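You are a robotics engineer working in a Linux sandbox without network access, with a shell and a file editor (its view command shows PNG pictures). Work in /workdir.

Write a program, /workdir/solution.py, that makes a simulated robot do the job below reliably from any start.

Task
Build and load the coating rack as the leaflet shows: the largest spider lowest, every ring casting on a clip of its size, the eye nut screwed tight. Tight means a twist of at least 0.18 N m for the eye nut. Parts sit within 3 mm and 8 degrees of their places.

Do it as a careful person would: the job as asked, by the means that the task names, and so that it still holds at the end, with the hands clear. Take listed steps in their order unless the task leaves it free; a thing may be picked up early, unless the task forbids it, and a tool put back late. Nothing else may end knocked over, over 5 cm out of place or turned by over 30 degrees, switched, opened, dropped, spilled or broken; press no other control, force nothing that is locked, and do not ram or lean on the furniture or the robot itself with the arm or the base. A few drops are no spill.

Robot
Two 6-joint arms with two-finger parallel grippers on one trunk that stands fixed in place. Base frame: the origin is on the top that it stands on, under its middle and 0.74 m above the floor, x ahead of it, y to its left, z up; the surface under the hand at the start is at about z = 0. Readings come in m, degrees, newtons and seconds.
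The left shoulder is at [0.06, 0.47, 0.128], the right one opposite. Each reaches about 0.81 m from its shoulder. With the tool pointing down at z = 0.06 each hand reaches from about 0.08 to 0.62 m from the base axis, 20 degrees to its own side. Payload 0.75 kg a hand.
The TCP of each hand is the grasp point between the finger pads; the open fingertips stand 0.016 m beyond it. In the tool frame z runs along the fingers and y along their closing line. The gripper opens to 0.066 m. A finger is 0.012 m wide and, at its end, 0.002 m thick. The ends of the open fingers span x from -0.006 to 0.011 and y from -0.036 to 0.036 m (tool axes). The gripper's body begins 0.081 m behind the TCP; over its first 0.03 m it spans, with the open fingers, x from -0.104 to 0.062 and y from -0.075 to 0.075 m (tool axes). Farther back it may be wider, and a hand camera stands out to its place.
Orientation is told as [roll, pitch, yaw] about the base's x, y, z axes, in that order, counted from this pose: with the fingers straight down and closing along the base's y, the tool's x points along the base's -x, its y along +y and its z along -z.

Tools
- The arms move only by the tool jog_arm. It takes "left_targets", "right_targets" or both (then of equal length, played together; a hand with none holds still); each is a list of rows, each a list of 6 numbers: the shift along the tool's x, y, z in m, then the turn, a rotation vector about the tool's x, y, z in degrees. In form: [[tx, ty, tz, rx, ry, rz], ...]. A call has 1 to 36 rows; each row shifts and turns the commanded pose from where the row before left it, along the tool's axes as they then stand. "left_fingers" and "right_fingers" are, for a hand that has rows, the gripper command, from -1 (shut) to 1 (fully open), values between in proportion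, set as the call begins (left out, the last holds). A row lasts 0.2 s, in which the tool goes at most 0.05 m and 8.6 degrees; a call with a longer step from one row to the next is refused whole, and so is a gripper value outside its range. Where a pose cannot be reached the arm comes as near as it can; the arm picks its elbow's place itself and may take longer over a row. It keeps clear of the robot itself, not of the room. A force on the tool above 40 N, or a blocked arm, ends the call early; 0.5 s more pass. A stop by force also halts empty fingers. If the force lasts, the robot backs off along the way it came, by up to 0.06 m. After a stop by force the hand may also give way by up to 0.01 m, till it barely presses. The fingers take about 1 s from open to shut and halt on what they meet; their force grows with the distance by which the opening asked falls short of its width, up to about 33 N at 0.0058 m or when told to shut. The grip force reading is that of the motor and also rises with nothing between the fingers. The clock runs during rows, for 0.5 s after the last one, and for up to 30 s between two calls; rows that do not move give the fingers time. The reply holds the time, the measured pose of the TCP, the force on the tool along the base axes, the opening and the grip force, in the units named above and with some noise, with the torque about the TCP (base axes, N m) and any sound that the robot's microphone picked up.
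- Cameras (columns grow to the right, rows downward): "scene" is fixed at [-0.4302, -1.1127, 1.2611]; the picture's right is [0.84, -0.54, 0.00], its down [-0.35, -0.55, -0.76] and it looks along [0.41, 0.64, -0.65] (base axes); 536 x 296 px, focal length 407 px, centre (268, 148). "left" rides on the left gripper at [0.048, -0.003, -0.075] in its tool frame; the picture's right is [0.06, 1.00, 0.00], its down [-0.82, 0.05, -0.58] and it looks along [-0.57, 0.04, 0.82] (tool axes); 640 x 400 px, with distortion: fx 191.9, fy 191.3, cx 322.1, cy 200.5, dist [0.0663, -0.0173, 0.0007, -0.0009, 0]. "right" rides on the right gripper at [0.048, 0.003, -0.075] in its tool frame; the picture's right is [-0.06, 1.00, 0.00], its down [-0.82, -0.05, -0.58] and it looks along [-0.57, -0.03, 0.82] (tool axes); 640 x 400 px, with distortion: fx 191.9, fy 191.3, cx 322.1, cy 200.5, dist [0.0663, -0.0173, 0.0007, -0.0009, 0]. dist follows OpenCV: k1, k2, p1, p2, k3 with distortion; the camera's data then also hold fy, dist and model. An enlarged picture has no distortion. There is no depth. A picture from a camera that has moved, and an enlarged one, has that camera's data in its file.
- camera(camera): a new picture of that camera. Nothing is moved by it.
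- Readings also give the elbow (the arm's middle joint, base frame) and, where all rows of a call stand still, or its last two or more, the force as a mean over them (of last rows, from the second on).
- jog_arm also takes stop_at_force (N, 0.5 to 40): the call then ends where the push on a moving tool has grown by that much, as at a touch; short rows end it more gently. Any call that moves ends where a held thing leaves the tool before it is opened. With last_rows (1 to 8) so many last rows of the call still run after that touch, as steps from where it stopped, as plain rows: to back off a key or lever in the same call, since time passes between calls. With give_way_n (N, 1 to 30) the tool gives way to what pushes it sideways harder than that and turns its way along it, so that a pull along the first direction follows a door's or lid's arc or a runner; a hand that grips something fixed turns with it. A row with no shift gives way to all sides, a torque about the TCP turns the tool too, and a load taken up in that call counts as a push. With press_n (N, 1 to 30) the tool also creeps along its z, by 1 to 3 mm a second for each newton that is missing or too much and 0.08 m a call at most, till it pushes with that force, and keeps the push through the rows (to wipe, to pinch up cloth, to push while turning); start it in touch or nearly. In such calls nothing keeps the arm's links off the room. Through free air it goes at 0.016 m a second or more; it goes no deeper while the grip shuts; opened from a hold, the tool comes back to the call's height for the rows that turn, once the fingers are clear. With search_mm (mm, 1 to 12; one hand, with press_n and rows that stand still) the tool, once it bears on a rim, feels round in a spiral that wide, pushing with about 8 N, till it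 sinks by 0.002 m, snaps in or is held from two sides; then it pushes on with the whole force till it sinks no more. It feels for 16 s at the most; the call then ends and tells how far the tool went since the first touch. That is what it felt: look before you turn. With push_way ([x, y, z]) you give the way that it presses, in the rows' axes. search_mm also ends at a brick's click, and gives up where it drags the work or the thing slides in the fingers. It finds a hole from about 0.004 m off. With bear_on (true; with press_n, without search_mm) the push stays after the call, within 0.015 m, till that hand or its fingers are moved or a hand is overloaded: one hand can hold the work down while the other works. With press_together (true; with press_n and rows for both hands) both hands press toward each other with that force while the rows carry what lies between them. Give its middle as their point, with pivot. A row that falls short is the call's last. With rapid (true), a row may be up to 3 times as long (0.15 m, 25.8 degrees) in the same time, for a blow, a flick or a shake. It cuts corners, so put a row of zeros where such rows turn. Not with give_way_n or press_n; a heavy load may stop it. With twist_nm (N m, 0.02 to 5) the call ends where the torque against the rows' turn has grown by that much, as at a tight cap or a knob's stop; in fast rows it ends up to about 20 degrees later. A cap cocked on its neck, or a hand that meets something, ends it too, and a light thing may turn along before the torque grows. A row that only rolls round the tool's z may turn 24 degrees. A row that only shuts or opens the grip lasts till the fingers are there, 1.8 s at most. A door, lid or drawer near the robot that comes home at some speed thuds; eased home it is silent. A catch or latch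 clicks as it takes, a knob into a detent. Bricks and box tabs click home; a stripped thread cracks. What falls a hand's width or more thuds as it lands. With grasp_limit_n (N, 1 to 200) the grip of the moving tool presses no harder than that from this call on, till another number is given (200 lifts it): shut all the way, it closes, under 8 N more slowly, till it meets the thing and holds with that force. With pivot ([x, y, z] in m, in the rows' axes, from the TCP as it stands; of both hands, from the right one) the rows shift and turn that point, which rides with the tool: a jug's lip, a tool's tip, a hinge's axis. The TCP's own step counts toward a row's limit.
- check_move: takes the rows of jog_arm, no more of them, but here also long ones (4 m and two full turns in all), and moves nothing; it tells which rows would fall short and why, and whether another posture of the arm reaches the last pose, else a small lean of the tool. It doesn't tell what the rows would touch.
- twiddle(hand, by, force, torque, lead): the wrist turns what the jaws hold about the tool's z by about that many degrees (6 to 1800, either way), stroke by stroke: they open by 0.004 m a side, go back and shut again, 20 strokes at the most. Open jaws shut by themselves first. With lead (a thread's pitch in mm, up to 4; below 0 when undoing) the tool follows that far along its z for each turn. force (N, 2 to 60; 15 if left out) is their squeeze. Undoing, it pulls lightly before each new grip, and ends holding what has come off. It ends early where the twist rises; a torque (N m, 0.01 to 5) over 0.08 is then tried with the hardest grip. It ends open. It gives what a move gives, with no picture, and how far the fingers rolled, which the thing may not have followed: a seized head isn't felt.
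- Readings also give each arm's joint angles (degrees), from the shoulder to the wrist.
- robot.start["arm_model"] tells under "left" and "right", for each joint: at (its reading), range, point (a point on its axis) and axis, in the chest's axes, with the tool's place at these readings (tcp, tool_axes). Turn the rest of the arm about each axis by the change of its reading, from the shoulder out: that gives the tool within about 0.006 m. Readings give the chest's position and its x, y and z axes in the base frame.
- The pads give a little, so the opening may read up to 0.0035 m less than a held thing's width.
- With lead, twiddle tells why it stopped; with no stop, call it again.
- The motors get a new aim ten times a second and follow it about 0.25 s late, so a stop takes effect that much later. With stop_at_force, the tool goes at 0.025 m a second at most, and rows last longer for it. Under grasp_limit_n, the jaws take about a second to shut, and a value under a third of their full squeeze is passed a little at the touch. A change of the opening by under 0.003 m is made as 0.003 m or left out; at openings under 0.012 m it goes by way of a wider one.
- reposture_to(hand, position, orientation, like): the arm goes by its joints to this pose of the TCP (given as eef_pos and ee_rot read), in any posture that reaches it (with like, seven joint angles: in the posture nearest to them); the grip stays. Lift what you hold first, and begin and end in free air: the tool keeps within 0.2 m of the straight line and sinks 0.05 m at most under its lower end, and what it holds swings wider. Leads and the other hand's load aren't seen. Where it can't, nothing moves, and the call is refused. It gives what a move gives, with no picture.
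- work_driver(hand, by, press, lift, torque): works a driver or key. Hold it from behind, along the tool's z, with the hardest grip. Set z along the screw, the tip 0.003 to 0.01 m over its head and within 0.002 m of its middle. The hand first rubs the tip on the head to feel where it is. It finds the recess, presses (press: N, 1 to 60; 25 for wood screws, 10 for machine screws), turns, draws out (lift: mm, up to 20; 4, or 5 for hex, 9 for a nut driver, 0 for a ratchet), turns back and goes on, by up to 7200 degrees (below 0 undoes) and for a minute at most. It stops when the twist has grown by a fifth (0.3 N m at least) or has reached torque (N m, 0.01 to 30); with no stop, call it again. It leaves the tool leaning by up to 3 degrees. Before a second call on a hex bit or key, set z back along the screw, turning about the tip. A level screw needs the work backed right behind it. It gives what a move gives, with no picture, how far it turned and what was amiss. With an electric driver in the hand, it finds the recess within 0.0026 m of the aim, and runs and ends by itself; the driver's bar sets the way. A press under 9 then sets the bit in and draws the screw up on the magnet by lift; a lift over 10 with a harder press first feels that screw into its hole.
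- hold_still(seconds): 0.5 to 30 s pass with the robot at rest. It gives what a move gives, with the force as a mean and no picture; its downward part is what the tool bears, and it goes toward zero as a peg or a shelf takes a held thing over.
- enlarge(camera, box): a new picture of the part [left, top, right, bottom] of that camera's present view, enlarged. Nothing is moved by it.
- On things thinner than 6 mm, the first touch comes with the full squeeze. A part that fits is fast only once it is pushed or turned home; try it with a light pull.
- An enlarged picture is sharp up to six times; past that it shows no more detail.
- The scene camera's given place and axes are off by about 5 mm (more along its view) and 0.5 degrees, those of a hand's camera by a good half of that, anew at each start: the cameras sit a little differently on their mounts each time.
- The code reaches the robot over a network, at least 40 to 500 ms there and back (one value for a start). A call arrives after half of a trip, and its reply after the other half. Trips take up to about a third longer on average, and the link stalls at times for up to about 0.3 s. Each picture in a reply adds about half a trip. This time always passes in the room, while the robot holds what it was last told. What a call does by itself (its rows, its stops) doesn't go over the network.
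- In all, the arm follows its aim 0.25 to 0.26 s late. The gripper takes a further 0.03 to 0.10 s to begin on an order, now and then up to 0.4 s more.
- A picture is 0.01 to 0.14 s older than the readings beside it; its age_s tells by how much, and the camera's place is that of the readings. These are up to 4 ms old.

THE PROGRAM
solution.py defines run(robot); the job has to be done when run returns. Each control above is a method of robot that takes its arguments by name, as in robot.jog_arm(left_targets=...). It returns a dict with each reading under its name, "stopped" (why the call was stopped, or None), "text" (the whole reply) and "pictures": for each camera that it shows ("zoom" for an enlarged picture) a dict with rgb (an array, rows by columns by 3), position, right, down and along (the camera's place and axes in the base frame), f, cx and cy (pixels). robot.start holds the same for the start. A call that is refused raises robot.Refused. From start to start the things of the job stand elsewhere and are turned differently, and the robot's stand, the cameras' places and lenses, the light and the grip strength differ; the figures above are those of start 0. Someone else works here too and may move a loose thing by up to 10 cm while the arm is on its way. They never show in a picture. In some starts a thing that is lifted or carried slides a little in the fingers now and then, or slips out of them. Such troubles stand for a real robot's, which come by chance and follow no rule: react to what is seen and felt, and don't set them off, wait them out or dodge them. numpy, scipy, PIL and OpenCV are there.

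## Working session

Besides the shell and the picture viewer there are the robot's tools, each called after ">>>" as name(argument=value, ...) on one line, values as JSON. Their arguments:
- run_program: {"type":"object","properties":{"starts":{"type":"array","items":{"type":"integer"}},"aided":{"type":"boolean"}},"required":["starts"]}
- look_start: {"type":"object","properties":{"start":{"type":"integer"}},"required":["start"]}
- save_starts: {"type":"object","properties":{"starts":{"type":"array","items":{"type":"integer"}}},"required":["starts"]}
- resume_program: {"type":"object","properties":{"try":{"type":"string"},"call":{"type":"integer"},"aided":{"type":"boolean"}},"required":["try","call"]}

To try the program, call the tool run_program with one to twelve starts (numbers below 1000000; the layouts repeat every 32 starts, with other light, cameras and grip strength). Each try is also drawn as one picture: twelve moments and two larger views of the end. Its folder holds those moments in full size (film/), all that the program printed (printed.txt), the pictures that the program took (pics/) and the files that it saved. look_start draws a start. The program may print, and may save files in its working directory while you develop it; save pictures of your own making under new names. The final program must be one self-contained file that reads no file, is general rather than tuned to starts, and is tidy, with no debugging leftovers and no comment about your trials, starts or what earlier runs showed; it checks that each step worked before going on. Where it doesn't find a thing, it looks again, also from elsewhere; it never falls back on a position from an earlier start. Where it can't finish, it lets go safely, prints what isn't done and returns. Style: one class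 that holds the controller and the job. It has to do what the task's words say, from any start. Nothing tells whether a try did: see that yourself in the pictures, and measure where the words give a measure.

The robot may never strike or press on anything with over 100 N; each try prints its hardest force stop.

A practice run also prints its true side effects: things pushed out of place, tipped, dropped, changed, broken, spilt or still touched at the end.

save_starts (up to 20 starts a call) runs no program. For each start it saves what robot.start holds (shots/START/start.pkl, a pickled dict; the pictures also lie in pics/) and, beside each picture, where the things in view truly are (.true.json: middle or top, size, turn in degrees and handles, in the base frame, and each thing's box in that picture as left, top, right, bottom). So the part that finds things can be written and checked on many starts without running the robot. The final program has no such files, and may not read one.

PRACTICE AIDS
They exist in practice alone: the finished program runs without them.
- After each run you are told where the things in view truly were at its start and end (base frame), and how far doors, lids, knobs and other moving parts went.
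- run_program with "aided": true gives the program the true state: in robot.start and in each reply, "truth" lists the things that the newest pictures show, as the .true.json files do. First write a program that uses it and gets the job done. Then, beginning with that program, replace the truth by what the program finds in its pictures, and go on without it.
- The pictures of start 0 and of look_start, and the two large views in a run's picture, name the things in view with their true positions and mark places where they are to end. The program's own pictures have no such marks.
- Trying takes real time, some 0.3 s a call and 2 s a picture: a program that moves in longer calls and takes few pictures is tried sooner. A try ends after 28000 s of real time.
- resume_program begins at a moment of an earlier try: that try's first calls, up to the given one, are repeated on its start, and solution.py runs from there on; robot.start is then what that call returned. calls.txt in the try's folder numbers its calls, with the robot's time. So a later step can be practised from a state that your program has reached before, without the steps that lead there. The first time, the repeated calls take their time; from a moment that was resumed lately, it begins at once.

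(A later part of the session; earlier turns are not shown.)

View /workdir/runs/052_start150/film.png

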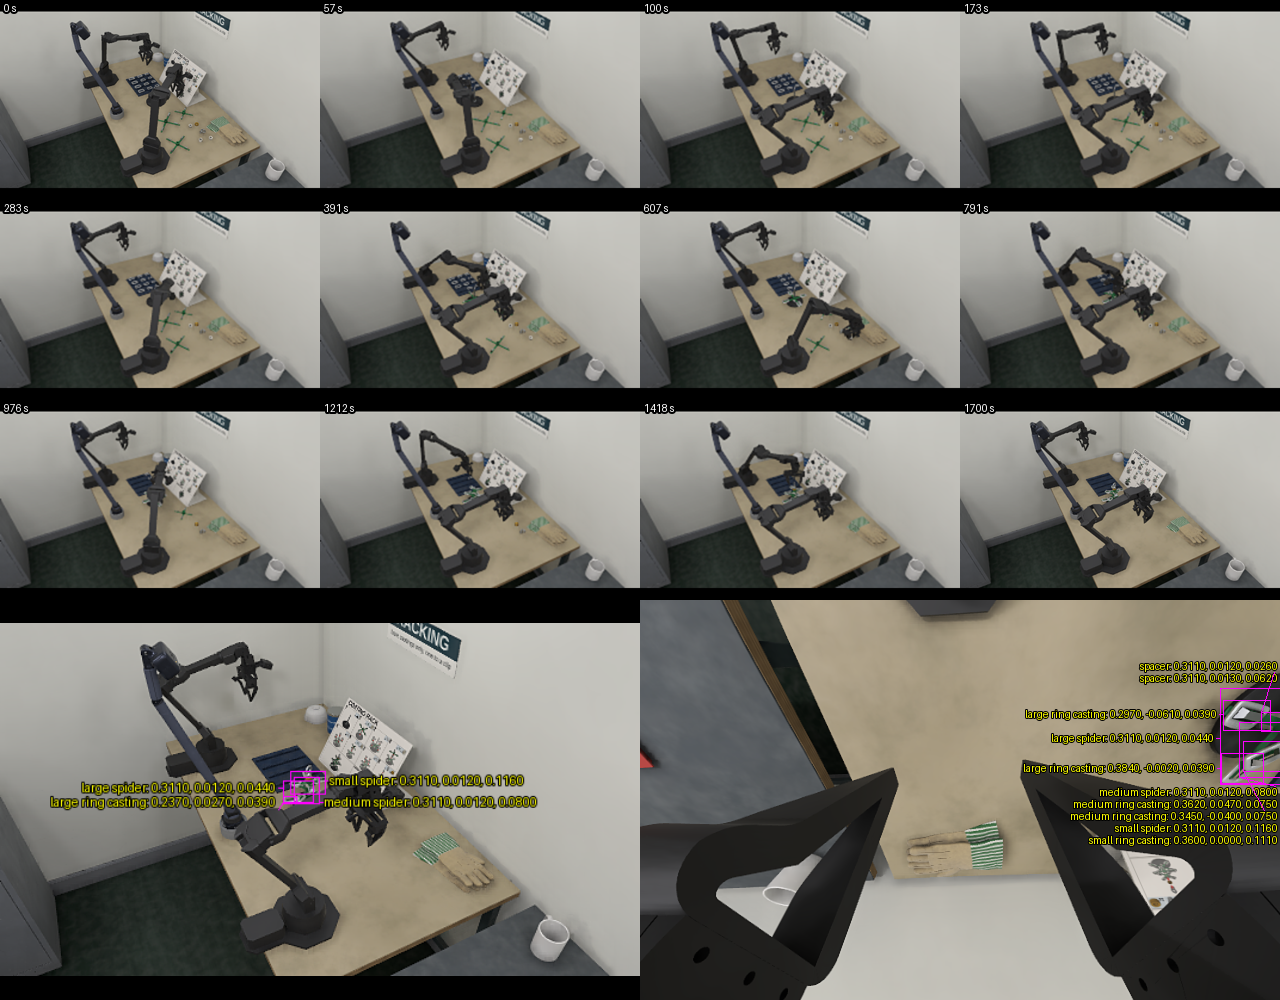

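```bash
cd /workdir; ls runs | tail -30; ls runs/052_start110 runs/052_start110/pics | head -80; cat runs/052_start110/printed.txt
```

```text
046_start55
046_start56
047_start47
048_start8
049_start8
050_start57
050_start58
050_start59
050_start60
050_start61
050_start62
050_start63
050_start64
050_start65
050_start66
050_start67
050_start68
051_start58
052_start101
052_start105
052_start110
052_start115
052_start120
052_start125
052_start130
052_start135
052_start140
052_start145
052_start150
052_start155
runs/052_start110:
calls.txt
film
film.png
pics
printed.txt
solution.py

runs/052_start110/pics:
000_left.json
000_left.png
000_right.json
000_right.png
000_scene.json
000_scene.png
011_zoom.json
011_zoom.png
014_zoom.json
014_zoom.png
017_right.json
017_right.png
018_zoom.json
018_zoom.png
019_zoom.json
019_zoom.png
021_zoom.json
021_zoom.png
024_zoom.json
024_zoom.png
026_zoom.json
026_zoom.png
029_zoom.json
029_zoom.png
033_zoom.json
033_zoom.png
036_zoom.json
036_zoom.png
038_zoom.json
038_zoom.png
041_zoom.json
041_zoom.png
043_zoom.json
043_zoom.png
048_zoom.json
048_zoom.png
050_zoom.json
050_zoom.png
054_left.json
054_left.png
055_zoom.json
055_zoom.png
056_zoom.json
056_zoom.png
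059_zoom.json
059_zoom.png
061_zoom.json
061_zoom.png
064_zoom.json
064_zoom.png
068_zoom.json
068_zoom.png
070_zoom.json
070_zoom.png
073_zoom.json
073_zoom.png
075_zoom.json
075_zoom.png
078_zoom.json
078_zoom.png
080_zoom.json
080_zoom.png
083_zoom.json
083_zoom.png
085_left.json
085_left.png
086_zoom.json
086_zoom.png
087_zoom.json
087_zoom.png
088_zoom.json
Trying again: the large ring is not where it was.
Trying again: the left arm was stopped on its way.
Trying again: the small ring is not in the fingers.
Trying again: the left arm was stopped on its way.
Looking again: no hand can bring the small ring from where it was seen.
The rack is built and loaded, its eye nut tight.
```

```bash
cd /workdir; md5sum solution.py; wc -l solution.py src/*.py; cat src/b_shapes.py
```

```text
4bb0d3f9a77de3855a785f1666baa950  solution.py
  1779 solution.py
   185 src/a_geom.py
   241 src/b_shapes.py
   153 src/c_vision.py
   235 src/d_motion.py
   377 src/e_seeing.py
   160 src/f_plan.py
   262 src/g_hands.py
    80 src/h_nut.py
    82 src/i_job.py
     4 src/z_end.py
  3558 total
# ---------------------------------------------------------------- shapes of the things (mm)
# An outline is a table of samples: place, direction along the edge, direction outward, the
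# rounded box section there (half width, half height, radius) and the weights of red, green,
# blue and the blue-to-red ratio under which the thing is brighter than what lies around it.

GREEN, BRASS, WHITE, BLUE = (-.7, 1, -.3, 0), (.5, .5, -1, 0), (0, 0, 1, 0), (-.8, 0, .4, 0)
DARK, LIGHT, BRIGHT_STEEL = (-.33, -.33, -.34, 0), (.33, .33, .34, 0), (-.7, 0, 1.4, 0)
MIRROR = (0, 0, 0, 1)
SHARP = (0, 0, 0)
TO_METRES = np.repeat([MM, 1, 1, MM, 1], (3, 3, 3, 3, 4))
FLANGE_TOP, POST_TOP, STUD_TOP = 0.018, 0.126, 0.148
TRAY_FLOOR, RING_ON_TRAY, RING_ON_ARM = 0.008, 0.020, 0.002
TRAY_HALF = np.array([0.112, 0.135])
# size: reach of the spider's arms, place of its clips, turn of its hole; the half length and
# half width of the ring's hole and the ring's wall
SIZES = {'large': (104.4, 75, 0, 19, 8.1, 8.1), 'medium': (87, 62, 45, 15.7, 7.1, 7),
         'small': (70, 50, 0, 12, 6.1, 5.9)}
# Half of a ring's outer edge: shares of the hole's half length and half width, plus walls.
RING_EDGE = np.array([(0, -1, 0, -.94), (1, -1, .3, -.89), (1, -1, .95, -.55), (1, -1, 1, 0),
                      (1, 1, .81, .2), (1, 1, .64, .75), (1, 1, .1, 1.2), (.55, 1, 0, 1.38),
                      (0, 1, 0, 1.43)])
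NUT = SimpleNamespace(radius=11.4, barrel=14.3, eye=29.5, eye_radius=14.3, wire=3.9)


def samples(places, along, outward, section, colour):
    parts = (places, along, outward, section, colour)
    return np.hstack([np.broadcast_to(part, (len(places), np.shape(part)[-1])) for part in parts])


def line(start, end, outward, section, colour, count):
    start, way = np.array(start, float), np.subtract(end, start)
    along = unit(way)
    outward = unit(outward - along * (along @ outward))
    places = start + np.outer((np.arange(count) + .5) / count, way)
    return samples(places, along, outward, section, colour)


def bar(start, end, across, section, colour, count):
    return np.vstack([line(start, end, side * across, section, colour, count) for side in (1, -1)])


def circle(radius, z, side, section, colour, count, first=0, last=360):
    angles = (first + (np.arange(count) + .5) / count * (last - first)) * DEG
    out = np.c_[np.cos(angles), np.sin(angles), 0 * angles]
    return samples(out * radius + z * Z, np.cross(Z, out), out * side, section, colour)


def cylinder(radius, height, colour, count, first=0, last=360):
    return circle(radius - 1, height / 2, 1, (1, height / 2, .4), colour, count, first, last)


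def end_face(radius, z, outward, colour, count, first, last):
    """The upper rim at one end of a cylinder that lies on its side."""
    rim = circle(radius, z, 1, SHARP, colour, count, first, last)
    rim[:, 6:9] = outward
    return rim


def moved(edges, pose):
    rotation = pose[:3, :3].T
    return np.hstack([carried(pose, edges[:, :3]), edges[:, 3:6] @ rotation,
                      edges[:, 6:9] @ rotation, edges[:, 9:]])


def around(edges, count):
    return np.vstack([moved(edges, turn(Z, 2 * np.pi * k / count)) for k in range(count)])


def beads(start, end, radius):
    """Balls (x, y, z, radius) in a row: the body of a thing, for sight lines and clearance."""
    count = 1 + int(np.ceil(norm(np.subtract(end, start)) / radius))
    return np.c_[np.linspace(start, end, count), np.full(count, radius)]


def hoop(radius, z, ball):
    out = circle(radius, z, 1, SHARP, WHITE, int(2 * np.pi * radius / ball) + 1)[:, :3]
    return np.c_[out, np.full(len(out), ball)]


def moved_balls(balls, pose):
    return np.c_[carried(pose, balls[:, :3]), balls[:, 3]]


def grasps(point, width, yaws, tilts=range(-45, 46, 9), cost=0.0, frame=np.eye(4), spare=14):
    """Poses of the tool with its pads at this point, turned and then tilted about their closing line."""
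    return [SimpleNamespace(
        pose=shift(*np.multiply(point, MM)) @ frame @ turn(Z, yaw * DEG) @ turn(Y, tilt * DEG) @ DOWN @ shift(*-PAD),
        width=width * MM, opening=min((width + spare) * MM, FULL_OPENING), cost=cost + (tilt / 40) ** 2)
        for yaw in yaws for tilt in tilts]


def shape(edges, balls, colour, blob, symmetry, grasps=(), height=0, step=3, rest=np.eye(4)):
    """blob: radius and height of the patch by which the thing is first noticed; symmetry: the
    turns that leave it the same (0: any); step: the first search's grid; rest: how it lies."""
    edges = np.vstack(edges) * TO_METRES
    return SimpleNamespace(edges=edges, balls=np.vstack(balls) * MM, colour=np.array(colour),
                           blob=np.array(blob) * MM, symmetry=symmetry, grasps=grasps,
                           height=height * MM, rest=rest, step=step * MM,
                           radius=norm(edges[:, :3] - height * MM / 2 * Z, axis=1).max())


def spider_shape(tip, clip, hole_turn, half_length, half_width, _):
    section, z = (.745 * half_width, .7, .4), 1.9
    long, wide = .9 * half_length - 4.25, half_width - 3.3
    hole = line((5.3, -4, 19.7), (5.3, 4, 19.7), -X, SHARP, LIGHT, 3)
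    arm = np.vstack([
        bar((16, 0, z), (clip - long - 9, 0, z), Y, section, GREEN, 7),
        bar((tip - 5, 0, z), (tip - 1, 0, z), Y, section, GREEN, 2),
        line((tip - 1, -3, z), (tip - 1, 3, z), X, (1, .7, .4), GREEN, 3),
        bar((clip - long + 1, 0, 14.9), (clip + long - 1, 0, 14.9), Y, (wide, .2, 0), WHITE, 3),
        bar((clip, -2.5, 14.9), (clip, 2.5, 14.9), X, (long, .2, 0), WHITE, 2),
        cylinder(12.25, 20, GREEN, 4, 33, 57), moved(hole, turn(Z, hole_turn * DEG))])
    body = np.vstack([beads((16, 0, z), (tip - 4, 0, z), 4),
                      beads((clip - long, 0, 10), (clip + long, 0, 10), 4.5)])
    balls = [moved_balls(body, turn(Z, k * np.pi / 2)) for k in range(4)] + [(0, 0, 10, 12.3)]
    return shape([around(arm, 4)], balls, GREEN, (13, 12), 4,
                 grasps((0, 0, 12.5), 24, range(0, 360, 15)), 20)


def ring_shape(half_length, half_width, wall):
    """Its origin lies under the middle of the hole; the bulged side is toward +y."""
    hole = np.array([half_length, half_width])
    outer = np.c_[RING_EDGE[:, :2] * hole + RING_EDGE[:, 2:] * wall, np.full(len(RING_EDGE), 2.5)]
    inner = np.c_[np.array([(0, 1), (1, 1), (1, -1), (0, -1)]) * hole, np.full(4, 3.2)]
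    edges = []
    for points, half in ((outer, 2.5), (inner, .8)):
        for start, end in zip(points, points[1:]):
            out, count = unit(np.cross(end - start, Z)), int(norm(end - start) / 3.5) + 1
            for mirror in ((1, 1, 1), (-1, 1, 1)):
                edges.append(line((start - half * out) * mirror, (end - half * out) * mirror,
                                  out * mirror, (half,) * 3, WHITE, count))
    a, b = hole + wall / 2
    corners = [(a, -b, 2.5), (a, b + 1, 2.5), (-a, b + 1, 2.5), (-a, -b, 2.5), (a, -b, 2.5)]
    balls = [beads(p, q, wall / 2) for p, q in zip(corners, corners[1:])]
    by_sides = grasps((0, .245 * wall, 2.7), np.ptp(outer[:, 1]), (0, 180), range(-50, 51, 5))
    by_ends = grasps((0, 0, 2.7), 2 * (half_length + wall), (90, 270), range(-40, 41, 10), 3)
    by_wall = [grasp for side, thick in ((-1, .94 * wall), (1, 1.43 * wall)) for grasp in grasps(
        (0, side * (half_width + thick / 2), 2.7), thick, (0, 180), range(-30, 31, 15), 4, spare=8)]
    return shape(edges, balls, WHITE, (.8 * a, 3), 1, by_sides + by_ends + by_wall, 5, step=2)


def nut_shape(lying):
    """Its eye stands in the plane of x and z. Only the faces that mirror the ceiling show."""
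    upright = shift(z=NUT.eye) @ turn(X, np.pi / 2)
    band, up, arc = (3.4, shift(y=.6), (20, -25, 205)) if lying else (3, shift(z=2), (12, 48, 132))
    edges = [moved(circle(NUT.eye_radius, 0, side, (band,) * 3, MIRROR, *arc), up @ upright)
             for side in (1, -1)]
    balls = [moved_balls(hoop(NUT.eye_radius, 0, NUT.wire), upright), hoop(5.5, 5.5, 6), hoop(4.5, 12, 6)]
    if not lying:
        edges.append(circle(NUT.radius - .2, NUT.barrel, 1, SHARP, MIRROR, 28))
        return shape(edges, balls, MIRROR, (13, 25), 2, grasps((0, 0, 8), 22, (0, 180)), 48, 1.5)
    edges += [end_face(NUT.radius, .4, -Z, MIRROR, 8, 35, 145),
              bar(1.5 * Z + Y, (NUT.barrel - 1) * Z + Y, X, (NUT.radius - 1,) * 3, MIRROR, 4)]
    across = grasps((0, 1.2, NUT.eye), 2 * (NUT.eye_radius + NUT.wire), (0, 180), range(-44, 45, 4),
                    frame=turn(X, -102.5 * DEG) @ turn(Z, np.pi / 2))
    for roll, tilt in itertools.product(range(-30, 31, 15), range(-140, -85, 13)):
        across += grasps((0, 0, 6), 22, (0, 180), (0,), 2 + (roll / 40) ** 2 + ((tilt + 102) / 40) ** 2,
                         turn(Z, roll * DEG) @ turn(X, tilt * DEG) @ turn(Z, np.pi / 2))
    return shape(edges, balls, MIRROR, (17, 12), 1, across, 48, 1.6,
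                 shift(0, 24 * MM, 13.6 * MM) @ turn(X, 102.5 * DEG))


def on_its_side(upright, radius, colour):
    """The shape of a sleeve (a spacer or the collar) that has fallen on its side."""
    height = upright.height / MM
    edges = [bar(2 * Z, (height - 2) * Z, X, (radius,) * 3, colour, int(height / 2) - 1),
             end_face(radius - .2, .3, -Z, colour, 12, 20, 160),
             end_face(radius - .2, height - .3, Z, colour, 12, 20, 160)]
    above = turn(X, -np.pi / 2) @ turn(Z, np.pi / 2)
    across = grasps((0, 0, height / 2), 2 * radius - 1, (0, 180), range(-48, 49, 4), frame=above)
    by_ends = grasps((0, radius - 4, height / 2), height, (90, 270), range(-45, 46, 15), 2, above, 10)
    return shape(edges, [upright.balls / MM], upright.colour, (radius, radius + 2), 2, across + by_ends, height,
                 1.5, shift(0, height / 2 * MM, radius * MM) @ turn(X, np.pi / 2))


def leaflet_shape():
    lean = np.array([148, 0, 257])
    edges = [line((0, -205, 0), (0, 205, 0), -X, SHARP, WHITE, 24)]
    edges += [line(210 * side, 210 * side + .4 * lean, side, SHARP, WHITE, 8) for side in (Y, -Y)]
    rows = [share * lean + 12 * unit(np.cross(Y, lean)) for share in np.linspace(.03, .97, 15)]
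    rows += [(185 - 37 * share, 0, 257 * share) for share in np.linspace(.04, .9, 10)]
    balls = [beads(row - 200 * Y, row + 200 * Y, 14) for row in np.array(rows)]
    return shape(edges, balls, WHITE, (0, 0), 1, step=10)


def tray_shape():
    section = (1, 3, .5)
    sides = np.vstack([line((110.9, -125, 3), (110.9, 125, 3), X, section, BLUE, 16),
                       line((-102, 133.9, 3), (102, 133.9, 3), Y, section, BLUE, 16)])
    floor = [beads((x, -127, -8), (x, 127, -8), 12) for x in np.linspace(-104, 104, 11)]
    ribs = [beads((-95, y, 14.5), (95, y, 14.5), 6.5) for y in (-99, -33, 33, 99)]
    return shape([around(sides, 2)], floor + ribs, BLUE, (120, 6), 2, step=10)


def finger_edges(opening):
    corners = np.array([(-2.5, 0, 16.5), (8.3, 0, 16.5), (7.45, 2.1, 16.1), (-17.9, 4.1, -24.8),
                        (12.63, 14.66, -11.8)]) + opening / MM / 2 * Y
    edges = []
    for side in (1, -1):
        back, front, outer, up_back, up_outer = corners * (1, side, 1)
        edges += [line(back + X, front - X, np.array([0, -side, .3]), SHARP, DARK, 6),
                  line(back - Z, up_back, np.array([-.3, -side, 0]), SHARP, DARK, 12),
                  line(outer - Z, up_outer, np.array([1, 0, .5]), SHARP, DARK, 12)]
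    return np.vstack(edges) * TO_METRES


POST_BALLS = [beads((0, 0, 22), (0, 0, 122), 7), beads((0, 0, 130), (0, 0, 144), 4)]
SHAPES = {
    'stand': shape([circle(64, 5.2, 1, (2, 5.2, 1), DARK, 56), circle(13.9, 16.5, 1, SHARP, LIGHT, 16),
                    bar((0, 0, 135), (0, 0, 144), X, (3.9, 3.9, 3.9), BRIGHT_STEEL, 5)],
                   POST_BALLS + [hoop(58, 3, 8), hoop(42, 1, 9)], DARK, (66, 10), 0, step=6),
    'post': shape([around(line((5, -4, 16.3), (5, 4, 16.3), X, SHARP, DARK, 8), 4),
                   bar((0, 0, 17), (0, 0, 26), X, (5, 5, 0), DARK, 8),
                   circle(13.9, 16, 1, SHARP, LIGHT, 24)],
                  [beads((0, 0, 22), (0, 0, 122), 5.5)], DARK, (0, 0), 4, step=.6),
    'spacer': shape([circle(11.9, 15.8, 1, SHARP, WHITE, 28), circle(7.5, 15.3, -1, SHARP, WHITE, 20)],
                    [hoop(7, 5, 5), hoop(7.5, 11.5, 4.5)], BRIGHT_STEEL, (12, 14), 0,
                    grasps((0, 0, 9.5), 23, range(0, 360, 30)), 16, 1.5),
    'collar': shape([cylinder(13.9, 9.8, BRASS, 32), circle(6.5, 9, -1, SHARP, BRASS, 16)],
                    [hoop(9.3, 5, 4.8)], BRASS, (14, 7), 0, grasps((0, 0, 6.5), 27, range(0, 360, 30)), 10, step=2),
    'nut': nut_shape(False), 'lying nut': nut_shape(True), 'leaflet': leaflet_shape(), 'tray': tray_shape(),
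    **{size + ' spider': spider_shape(*sizes) for size, sizes in SIZES.items()},
    **{size + ' ring': ring_shape(*sizes[3:]) for size, sizes in SIZES.items()}}
SHAPES['lying spacer'] = on_its_side(SHAPES['spacer'], 11.9, WHITE)
SHAPES['lying collar'] = on_its_side(SHAPES['collar'], 13.9, BRASS)
SPIDERS = tuple(size + ' spider' for size in SIZES)
RINGS = tuple(size + ' ring' for size in SIZES)
NUTS, SPACERS, COLLARS = ('nut', 'lying nut'), ('spacer', 'lying spacer'), ('collar', 'lying collar')
PARTS = SPIDERS + RINGS + NUTS + SPACERS + COLLARS
STOOD_UP = {lying: upright for upright, lying in (NUTS, SPACERS, COLLARS)}
# The nut's edges are soft, and show best in pixels of this size.
NUT_PIXEL = .6 * MM
# A nut or sleeve that is let go with this much lean falls onto its base.
NEARLY_UPRIGHT = shift(z=3 * MM) @ turn(X, 15 * DEG)
# The room that the loaded rack will take.
RACK_ROOM = MM * np.vstack([hoop(SIZES[size][0] - 14, 42 + 36 * tier, 14) for tier, size in enumerate(SIZES)])
MAST = np.vstack([beads((0, 0, 0), (0, 0, .06), .055), beads((0, 0, .06), (-.02, 0, .4), .035)])
# The room's walls, just beyond the table's far and left edges, as huge balls placed from the stand.
WALLS = np.array([(100.43, 0, 0, 100), (0, 100.72, 0, 100)])
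```

```bash
cd /workdir; cat src/e_seeing.py
```

```text
    # ------------------------------------------------------------ seeing

    def camera(self, picture):
        return self.tool(picture['hand'], picture['q']) @ self.mount(picture['hand'])

    def photograph(self, hand, points=None, margin=0.0):
        """A picture by the hand's camera, enlarged on these points if there are any."""
        if points is None:
            picture = self.robot.camera(camera=hand)['pictures'][hand]
        else:
            seen = carried(inv(self.tool(hand) @ self.mount(hand)), points)
            uv = np.clip(project(self.lens[hand], seen), 0, (640, 400))
            border = 3 + margin * self.lens[hand]['f'] / max(np.median(seen[:, 2]), .05)
            half = np.clip(np.max((np.ptp(uv, axis=0) / 2 + border) / (1.6, 1)), 34, 200) * np.array([1.6, 1])
            middle = np.clip((uv.min(0) + uv.max(0)) / 2, half, (640, 400) - half)
            box = np.r_[middle - half, middle + half].round().astype(int).tolist()
            picture = self.robot.enlarge(camera=hand, box=box)['pictures']['zoom']
        q = solve_joints(hand, self.told_camera(picture) @ inv(self.told_mount[hand]))
        return dict(picture, hand=hand, q=q, image=channels(picture['rgb']),
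                    opening=self.opening(hand))

    def close_up(self, hand, thing, margin):
        return self.photograph(hand, carried(self.pose_of(thing), thing.shape.edges[:, :3]), margin)

    def pose_of(self, thing):
        for hand in HANDS:
            if self.held[hand] is thing:
                return self.tool(hand) @ thing.grip
        return thing.pose

    def visible_edges(self, picture, thing, pose):
        hand, camera = picture['hand'], self.camera(picture)
        outline = edge_pixels(picture, inv(camera) @ pose, thing.shape.edges)
        points = carried(pose, outline.points)
        others = [moved_balls(other.shape.balls, self.pose_of(other)) for other in self.things
                  if other is not thing and other.kind not in ('tray', 'leaflet')
                  and not (thing.kind == 'post' and other.kind == 'stand')]
        own = moved_balls(thing.shape.balls, pose) * (1, 1, 1, .85)
        in_tool = carried(self.mount(hand) @ inv(camera), points)
        hidden = (behind_balls(points, camera[:3, 3], np.vstack([own] + others))
                  | behind_fingers(in_tool, self.mount(hand)[:3, 3], picture['opening']))
        return thing.shape.edges[in_frame(picture, outline.uv) & ~hidden]

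    def measure(self, picture, thing, spread, radius=0.0, yaws=(0.0,), pose=None):
        """Fits a thing's outline near its expected pose; the fit's share says how well it holds."""
        camera, shape = self.camera(picture), thing.shape
        pose = self.pose_of(thing) if pose is None else pose
        if thing.kind in NUTS:
            picture = shrunk(picture, min(1.0, norm(camera[:3, 3] - pose[:3, 3]) / picture['f'] / NUT_PIXEL))
        if thing.kind in RINGS + ('spacer',) and thing is self.held[picture['hand']]:
            picture = paled(picture)
        edges = self.visible_edges(picture, thing, pose)
        if len(edges) > 5 and (radius or len(yaws) > 1):
            centre = carried(pose, shape.height / 2 * Z)
            pose = best_on_grid(picture, camera, edges, pose, centre, radius, yaws, shape.step)
            edges = self.visible_edges(picture, thing, pose)
        if len(edges) < max(6, .2 * len(shape.edges)):
            return SimpleNamespace(pose=pose, share=0.0, count=0)
        to_room = np.kron(np.eye(2), pose[:3, :3]) / spread[:, None]
        fit = fit_outline(picture, inv(camera) @ pose, edges, to_room.T @ to_room,
                          1.3 * shape.step, (1.1 if thing.kind in NUTS else .6) * MM)
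        fit.pose = camera @ fit.seen
        return fit

    @staticmethod
    def yaws_for(shape, span=np.pi):
        if not shape.symmetry:
            return (0.0,)
        span = min(span, np.pi / shape.symmetry)
        return np.linspace(-span, span, 2 * int(span * shape.radius / shape.step / 1.6) + 3)

    def on_tray(self, points, margin=0.0):
        inside = np.zeros(points.shape[:-1], bool)
        for tray in self.all_of('tray'):
            inside |= np.all(np.abs(carried(inv(tray.pose), points)[..., :2]) < TRAY_HALF + margin, axis=-1)
        return inside

    def blobs(self, picture, shape, floor):
        """Places at the floor's height where a patch of the shape's colour and size stands out."""
        radius, height = shape.blob
        cell, hand, camera = max(2 * MM, radius / 8), picture['hand'], self.camera(picture)
        middle = self.stand.pose[1, 3] if self.stand else 0
        x, y = np.meshgrid(np.arange(.0, .73, cell), np.arange(-.7, .7, cell) + middle)
        grid = np.dstack([x, y, np.full_like(x, floor + height)])
        seen = carried(inv(camera), grid)
        uv = project(picture, seen)
        clear = in_frame(picture, uv) & ~behind_fingers(
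            carried(self.mount(hand), seen), self.mount(hand)[:3, 3], picture['opening'])
        clear &= (self.on_tray(grid) == (floor > 0)) & (norm(seen, axis=2) < CLEAR_SIGHT)
        colour = grey_closing(pixels_at(picture['image'], uv) @ shape.colour, int(1.3 * radius / cell))
        means = []
        for sigma in np.array([.6, 1.3]) * radius / cell:
            weight = cv2.GaussianBlur(clear * 1.0, (0, 0), sigma)
            means.append(cv2.GaussianBlur(colour * clear, (0, 0), sigma) / (weight + 1e-6))
        contrast = (means[0] - means[1]) * clear
        peaks = (contrast == maximum_filter(contrast, int(2.5 * radius / cell))) & (contrast > 2.5)
        return grid[peaks][np.argsort(-contrast[peaks])]

    def explained(self, picture, place, kinds):
        """Whether a known thing lies at this place or hides it. A ring that is looked for by its
        size may lie on a loose ring of another size, and a spider on the stand's base."""
        under = set(RINGS) - set(kinds) if kinds[0] in RINGS else ('stand',) if kinds == SPIDERS else ()
        skipped = self.loose(under) + self.all_of('tray')
        balls = self.obstacles(*skipped)
        middles = [self.middle(thing) for thing in self.all_but(*skipped) if thing.shape.grasps]
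        return (behind_balls(place[None], self.camera(picture)[:3, 3], balls * (1, 1, 1, 1.3))[0]
                or np.min(norm(balls[:, :3] - place, axis=1) - balls[:, 3]) < 4 * MM
                or any(norm(middle - place) < .015 for middle in middles))

    @staticmethod
    def new_thing(kind, pose):
        return SimpleNamespace(kind=kind, shape=SHAPES[kind], pose=pose, grip=None, fitted=False)

    def middle(self, thing):
        return carried(self.pose_of(thing), thing.shape.height / 2 * Z)

    def placed(self, picture, kind, place, height, pose):
        """A thing, turned like this pose, whose middle is at this height on the sight line to a place."""
        sight, shape = place - self.camera(picture)[:3, 3], SHAPES[kind]
        middle = place + sight * (height - place[2]) / sight[2]
        return self.new_thing(kind, shift(*middle - carried(pose, shape.height / 2 * Z)) @ pose)

    def likeness(self, picture, thing, *search):
        """Fits a supposed thing to the picture, and tells how well that went."""
        fit = self.measure(picture, thing, *search)
        thing.pose = fit.pose
        return fit.share * min(1, fit.count / len(thing.shape.edges) / .55)

    def identify(self, picture, kinds, place, floor, spread):
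        """Which of these kinds best explains what the picture shows at a place. A spider may also lie
        propped up on something."""
        rests, candidates = [(floor, spread, 0)], []
        if kinds == SPIDERS:
            rests.append((10 * MM, PROPPED, .07))
        for kind, (floor, spread, doubt) in itertools.product(kinds, rests):
            shape = SHAPES[kind]
            height = floor + carried(shape.rest, shape.height / 2 * Z)[2]
            thing = self.placed(picture, kind, place, height, shape.rest)
            share = self.likeness(picture, thing, spread, 5.5 * shape.step, self.yaws_for(shape))
            candidates.append((share - doubt, thing))
        return max(candidates, key=lambda candidate: candidate[0])

    def identify_fallen(self, picture, kinds, ring):
        """The same for a ring that may lie between the tray's ribs, on another ring, or leaning."""
        place, candidates = self.middle(ring), []
        floor = TRAY_FLOOR * self.on_tray(place, 2 * MM)
        for kind, way_round, (height, axis, lean) in itertools.product(kinds, (0, np.pi), FALLEN):
            pose = turn(Z, yaw_of(ring.pose) + way_round) @ turn(axis, lean)
            thing = self.placed(picture, kind, place, floor + height, pose)
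            share = self.likeness(picture, thing, LEANING if lean else LOOSELY, .008, self.yaws_for(thing.shape, .2))
            if not lean or thing.pose[2, 2] < np.cos(11 * DEG):
                candidates.append((share - .07 * bool(lean), thing))
        return max(candidates, key=lambda candidate: candidate[0])

    def all_of(self, *kinds):
        return [thing for thing in self.things if thing.kind in kinds]

    def all_but(self, *things):
        return [thing for thing in self.things if not any(thing is other for other in things)]

    def overlook(self, hand, place):
        """Goes to where the camera sees this part of the table from high above."""
        self.park(OTHER[hand])
        out = np.array([np.clip(place[0] - .05, .2, .34), min(place[1], .45)]) - SHOULDER[hand][:2]
        eye = SHOULDER[hand][:2] + unit(out) * np.clip(norm(out), .22, .38)
        self.travel(hand, facing(np.r_[eye, .40], np.r_[place, 0], 0))
        if not self.held[hand] and self.opening(hand) < FULL_OPENING - 2 * MM:
            self.set_fingers(hand, FULL_OPENING)

    def scan(self, hand, wanted, spread):
        """Adds what the camera now shows of the wanted things: {kinds that look alike: number}.
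        Rings wait for the tray, which tells how high they lie; fallen ones are tried last."""
        picture, doubtful = self.photograph(hand), []

        def accept(kinds, share, thing):
            if share > .74 and not self.explained(picture, self.middle(thing), kinds):
                self.things.append(thing)
                return True
            return False

        for kinds, number in wanted.items():
            for floor in (RING_ON_TRAY, 0) * len(self.all_of('tray')) if kinds[0] in RINGS else (0,):
                places, misses = self.blobs(picture, SHAPES[kinds[len(kinds) // 2]], floor), 0
                for place in places:
                    if len(self.all_of(*kinds)) >= number or misses > 5:
                        break
                    if self.explained(picture, place, kinds):
                        continue
                    share, thing = self.identify(picture, kinds, place, floor, spread)
                    if share > .55:
                        close = self.close_up(hand, thing, .015)
                        share, thing = self.identify(close, kinds, self.middle(thing), floor, spread)
                        if kinds[0] in RINGS and .4 < share <= .74:
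                            doubtful.append((kinds, close, thing))
                    misses += not accept(kinds, share, thing)
        for kinds, close, ring in doubtful:
            missing = [kind for kind in kinds if len(self.all_of(kind)) < 4]
            if missing:
                accept(kinds, *self.identify_fallen(close, missing, ring))

    def search(self, hands, wanted, first=(), spread=LOOSELY):
        """Looks over the table, from more and more places, until all wanted things are known."""
        views = [(self.nearer_hand(place), place) for place in first]
        for hand, place in views + [(hand, place) for hand in hands for place in SEARCH_PLACES[hand]]:
            wanted = {kinds: n for kinds, n in wanted.items() if len(self.all_of(*kinds)) < n}
            if not wanted:
                return
            self.overlook(hand, place + self.random.normal(0, .015, 2))
            self.scan(hand, wanted, spread)
        for kinds, number in wanted.items():
            if len(self.all_of(*kinds)) < number:
                raise RuntimeError(f'could not find every {" or ".join(kinds)}')

    def find_leaflet(self, hand):
        """The leaflet's board stands behind the work, where the gripper's body could meet it."""
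        behind = self.stand.pose[:2, 3] + (.2, 0)
        for side in (0, .12, -.12):
            self.overlook(hand, behind + (0, side))
            leaflet = self.new_thing('leaflet', flat(*behind))
            fit = self.measure(self.photograph(hand), leaflet, LOOSELY, .3, np.linspace(-.4, .4, 17))
            if fit.share > .7 and fit.count > .55 * len(leaflet.shape.edges):
                leaflet.pose = fit.pose
                self.things.append(leaflet)
                return
        raise RuntimeError('could not find the leaflet')

    def find_post_turn(self, hand):
        """Turns the stand's frame to the flats of its square post, as several close looks show them."""
        flange, turns = carried(self.stand.pose, FLANGE_TOP * Z), []

        def awkwardness(pose):
            sight = carried(pose, MOUNT[hand][:3, 3]) - flange
            return norm(sight) + .4 * abs(np.arcsin(unit(sight)[2]) - 58 * DEG)

        for pose in sorted(self.viewpoints(hand, self.stand, 80), key=awkwardness)[:10]:
            self.travel(hand, pose)
            post = self.new_thing('post', self.stand.pose)
            fit = self.measure(self.close_up(hand, post, .006), post, ON_POST, .004, self.yaws_for(post.shape))
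            if fit.share > .7 and fit.count > .5 * len(post.shape.edges):
                turns.append(np.exp(4j * yaw_of(fit.pose)))
                agreeing = [other for other in turns if abs(other - turns[-1]) < 4 * 3 * DEG]
                if len(agreeing) >= 3:
                    self.stand.pose = flat(*flange[:2], np.angle(sum(agreeing)) / 4)
                    return
        raise RuntimeError('could not see how the post is turned')

    # ------------------------------------------------------------ calibration

    def sighting_model(self, hand, q, pose):
        """How the errors (18), the thing's place (3) and a look's noise show in its seen pose."""
        tool = np.eye(4) if q is None else self.tool(hand, q)
        camera, back = tool @ self.mount(hand), np.kron(np.eye(2), pose[:3, :3].T)
        axes, lever = camera[:3, :3].T, pose[:3, 3] - camera[:3, 3]
        seat = -back @ np.vstack([np.hstack([axes, 0 * axes]), np.hstack([np.cross(axes, lever), axes])]).T
        joints, sag, noise = np.zeros((6, 6)), np.zeros((6, 6)), np.diag(FINGER_NOISE)
        if q is not None:
            joints = -back @ jacobian(hand, q + self.joint_errors(hand, q), pose[:3, 3])
            sag, noise = joints * gravity_levers(hand, q), seat * LOOK_NOISE
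        return inv(camera) @ pose, np.hstack([joints, sag, seat]), back[:, (0, 1, 5)], noise @ noise.T

    def solve_errors(self):
        """Least squares over all sightings, for both arms' errors and the fixtures' places.
        Returns the information matrix."""
        fixtures = [thing for thing in self.things if thing.kind in ('stand', 'tray')]
        for thing in fixtures:
            thing.pose = flat(*thing.pose[:2, 3], yaw_of(thing.pose))
        spread = np.r_[ERROR_SPREAD, ERROR_SPREAD, np.ones(3 * len(fixtures))]
        for softness in (1e4, 1e3, 100, 30):
            information = np.diag(spread ** -2)
            pull = -information[:, :36] @ np.concatenate([self.errors[hand] for hand in HANDS])
            for hand, q, thing, fit in self.sightings:
                seen, errors, place, noise = self.sighting_model(hand, q, thing.pose if thing else np.eye(4))
                rows = np.zeros((6, len(spread)))
                rows[:, 18 * HANDS.index(hand):][:, :18] = errors
                if thing:
                    rows[:, 36 + 3 * [t is thing for t in fixtures].index(True):][:, :3] = place
                blur = inv(np.eye(6) + fit.information @ noise)
                miss = to_twist(inv(fit.seen) @ seen)
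                weight = 1 / (1 + miss @ blur @ fit.information @ miss / softness)
                information += weight * rows.T @ blur @ fit.information @ rows
                pull += weight * rows.T @ blur @ (fit.pull - fit.information @ miss)
            step = np.linalg.solve(information, pull)
            for k, hand in enumerate(HANDS):
                self.errors[hand] += step[18 * k:18 * k + 18]
            for thing, (x, y, yaw) in zip(fixtures, step[36:].reshape(-1, 3)):
                thing.pose = shift(x, y) @ thing.pose @ turn(Z, yaw)
        return information

    def sight_fingers(self, hand):
        """The fingers' edges against the far wall show how the camera sits on the gripper."""
        self.travel(hand, flat(.45, .94 * SHOULDER[hand][1], z=.37) @ turn(Y, -55 * DEG) @ DOWN)
        for opening in (.025, FULL_OPENING):
            self.set_fingers(hand, opening)
            edges = finger_edges(self.opening(hand))
            picture = self.photograph(hand, carried(self.tool(hand), edges[:, :3]), .008)
            seen = inv(self.mount(hand))
            edges = edges[in_frame(picture, edge_pixels(picture, seen, edges).uv)]
            fit = fit_outline(picture, seen, edges, np.diag(np.repeat([.006, .02], 3) ** -2), .007)
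            if fit.share > .75:
                self.sightings.append((hand, None, None, fit))
                self.solve_errors()

    def sight_fixture(self, hand, thing, rough=False):
        picture = self.close_up(hand, thing, .06 if rough else .02)
        fit = self.measure(picture, thing, ROUGHLY, .06 if rough else .018, self.yaws_for(thing.shape, .1))
        if fit.share > .65 and fit.count > .35 * len(thing.shape.edges):
            self.sightings.append((hand, picture['q'], thing, fit))
            return True
        return False

    def viewpoints(self, hand, thing, number):
        """Random safe poses from which the hand's camera sees a fixture."""
        balls, poses = self.obstacles(), []
        for _ in range(40 * number):
            eye = self.random.uniform((.1, -.3, .2), (.4, .3, .42)) + thing.pose[1, 3] * Y
            target = thing.pose[:3, 3] + self.random.normal(0, .025, 3) + .03 * Z
            pose = facing(eye, target, self.random.uniform(-np.pi, np.pi))
            if (reach_left(hand, pose) > .015 and pose[2, 2] < -.7 and .1 < pose[0, 3] < .4
                    and pose[1, 3] * SENSE[hand] < .1 and abs(pose[1, 3]) < .55
                    and room_around(hand, pose, FULL_OPENING, balls) > .04):
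                poses.append(pose)
            if len(poses) == number:
                break
        return poses

    def calibrate(self, hand, fixtures, looks):
        """Looks at the fixtures from the poses that tell most about the arm's errors."""
        self.park(OTHER[hand])
        views = [(thing, pose) for thing in fixtures for pose in self.viewpoints(hand, thing, 60)]
        own, done = slice(18 * HANDS.index(hand), 18 * HANDS.index(hand) + 18), 0
        for _ in range(2 * looks):
            unsure = inv(self.solve_errors())[own, own]
            if done == looks:
                return

            def gain(view):
                q = solve_joints(hand, view[1])
                _, errors, _, noise = self.sighting_model(hand, q, view[0].pose)
                noise = noise + np.diag(np.array([.0002, .0002, .0005, .002, .002, 1]) ** 2)
                told = np.linalg.slogdet(np.eye(6) + inv(noise) @ errors @ unsure @ errors.T)[1]
                way = np.abs(q - self.joints(hand)).max()
                return told - way * (6 if done < 2 else .3)

            thing, pose = views.pop(int(np.argmax([gain(view) for view in views])))
            self.travel(hand, pose)
            done += self.sight_fixture(hand, thing, rough=done < 3)
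        raise RuntimeError(f'could not calibrate the {hand} arm')

    def nearer_hand(self, place=None):
        """The hand on the side of this place, or of the rack."""
        return 'left' if (self.stand.pose[:2, 3] if place is None else place)[1] > 0 else 'right'

    @staticmethod
    def persist(step, *arguments, **options):
        """Does a step, up to three times if it fails."""
        for _ in range(2):
            try:
                return step(*arguments, **options)
            except RuntimeError as trouble:
                print(f'Trying again: {trouble}.')
        return step(*arguments, **options)

    def survey(self):
        """Calibrates both arms and finds everything that the job needs."""
        for hand in HANDS:
            self.persist(self.travel, hand, shift(z=max(0, .26 - self.tool(hand)[2, 3])) @ self.tool(hand))
            self.persist(self.park, hand)
        for hand, kind in (('right', 'stand'), ('left', 'tray')):
            self.persist(self.sight_fingers, hand)
            self.persist(self.search, [hand], {(kind,): 1}, spread=ROUGHLY)
            self.stand = self.things[0]
            self.sight_fixture(hand, self.things[-1], rough=True)
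            self.persist(self.calibrate, hand, self.all_of('stand', 'tray'), 9)
        self.persist(self.search, HANDS, {RINGS: 12}, [self.things[-1].pose[:2, 3]])
        self.persist(self.find_leaflet, self.nearer_hand())
        self.persist(self.find_post_turn, self.nearer_hand())
        self.persist(self.search, HANDS[::-1], LAID_OUT)
```

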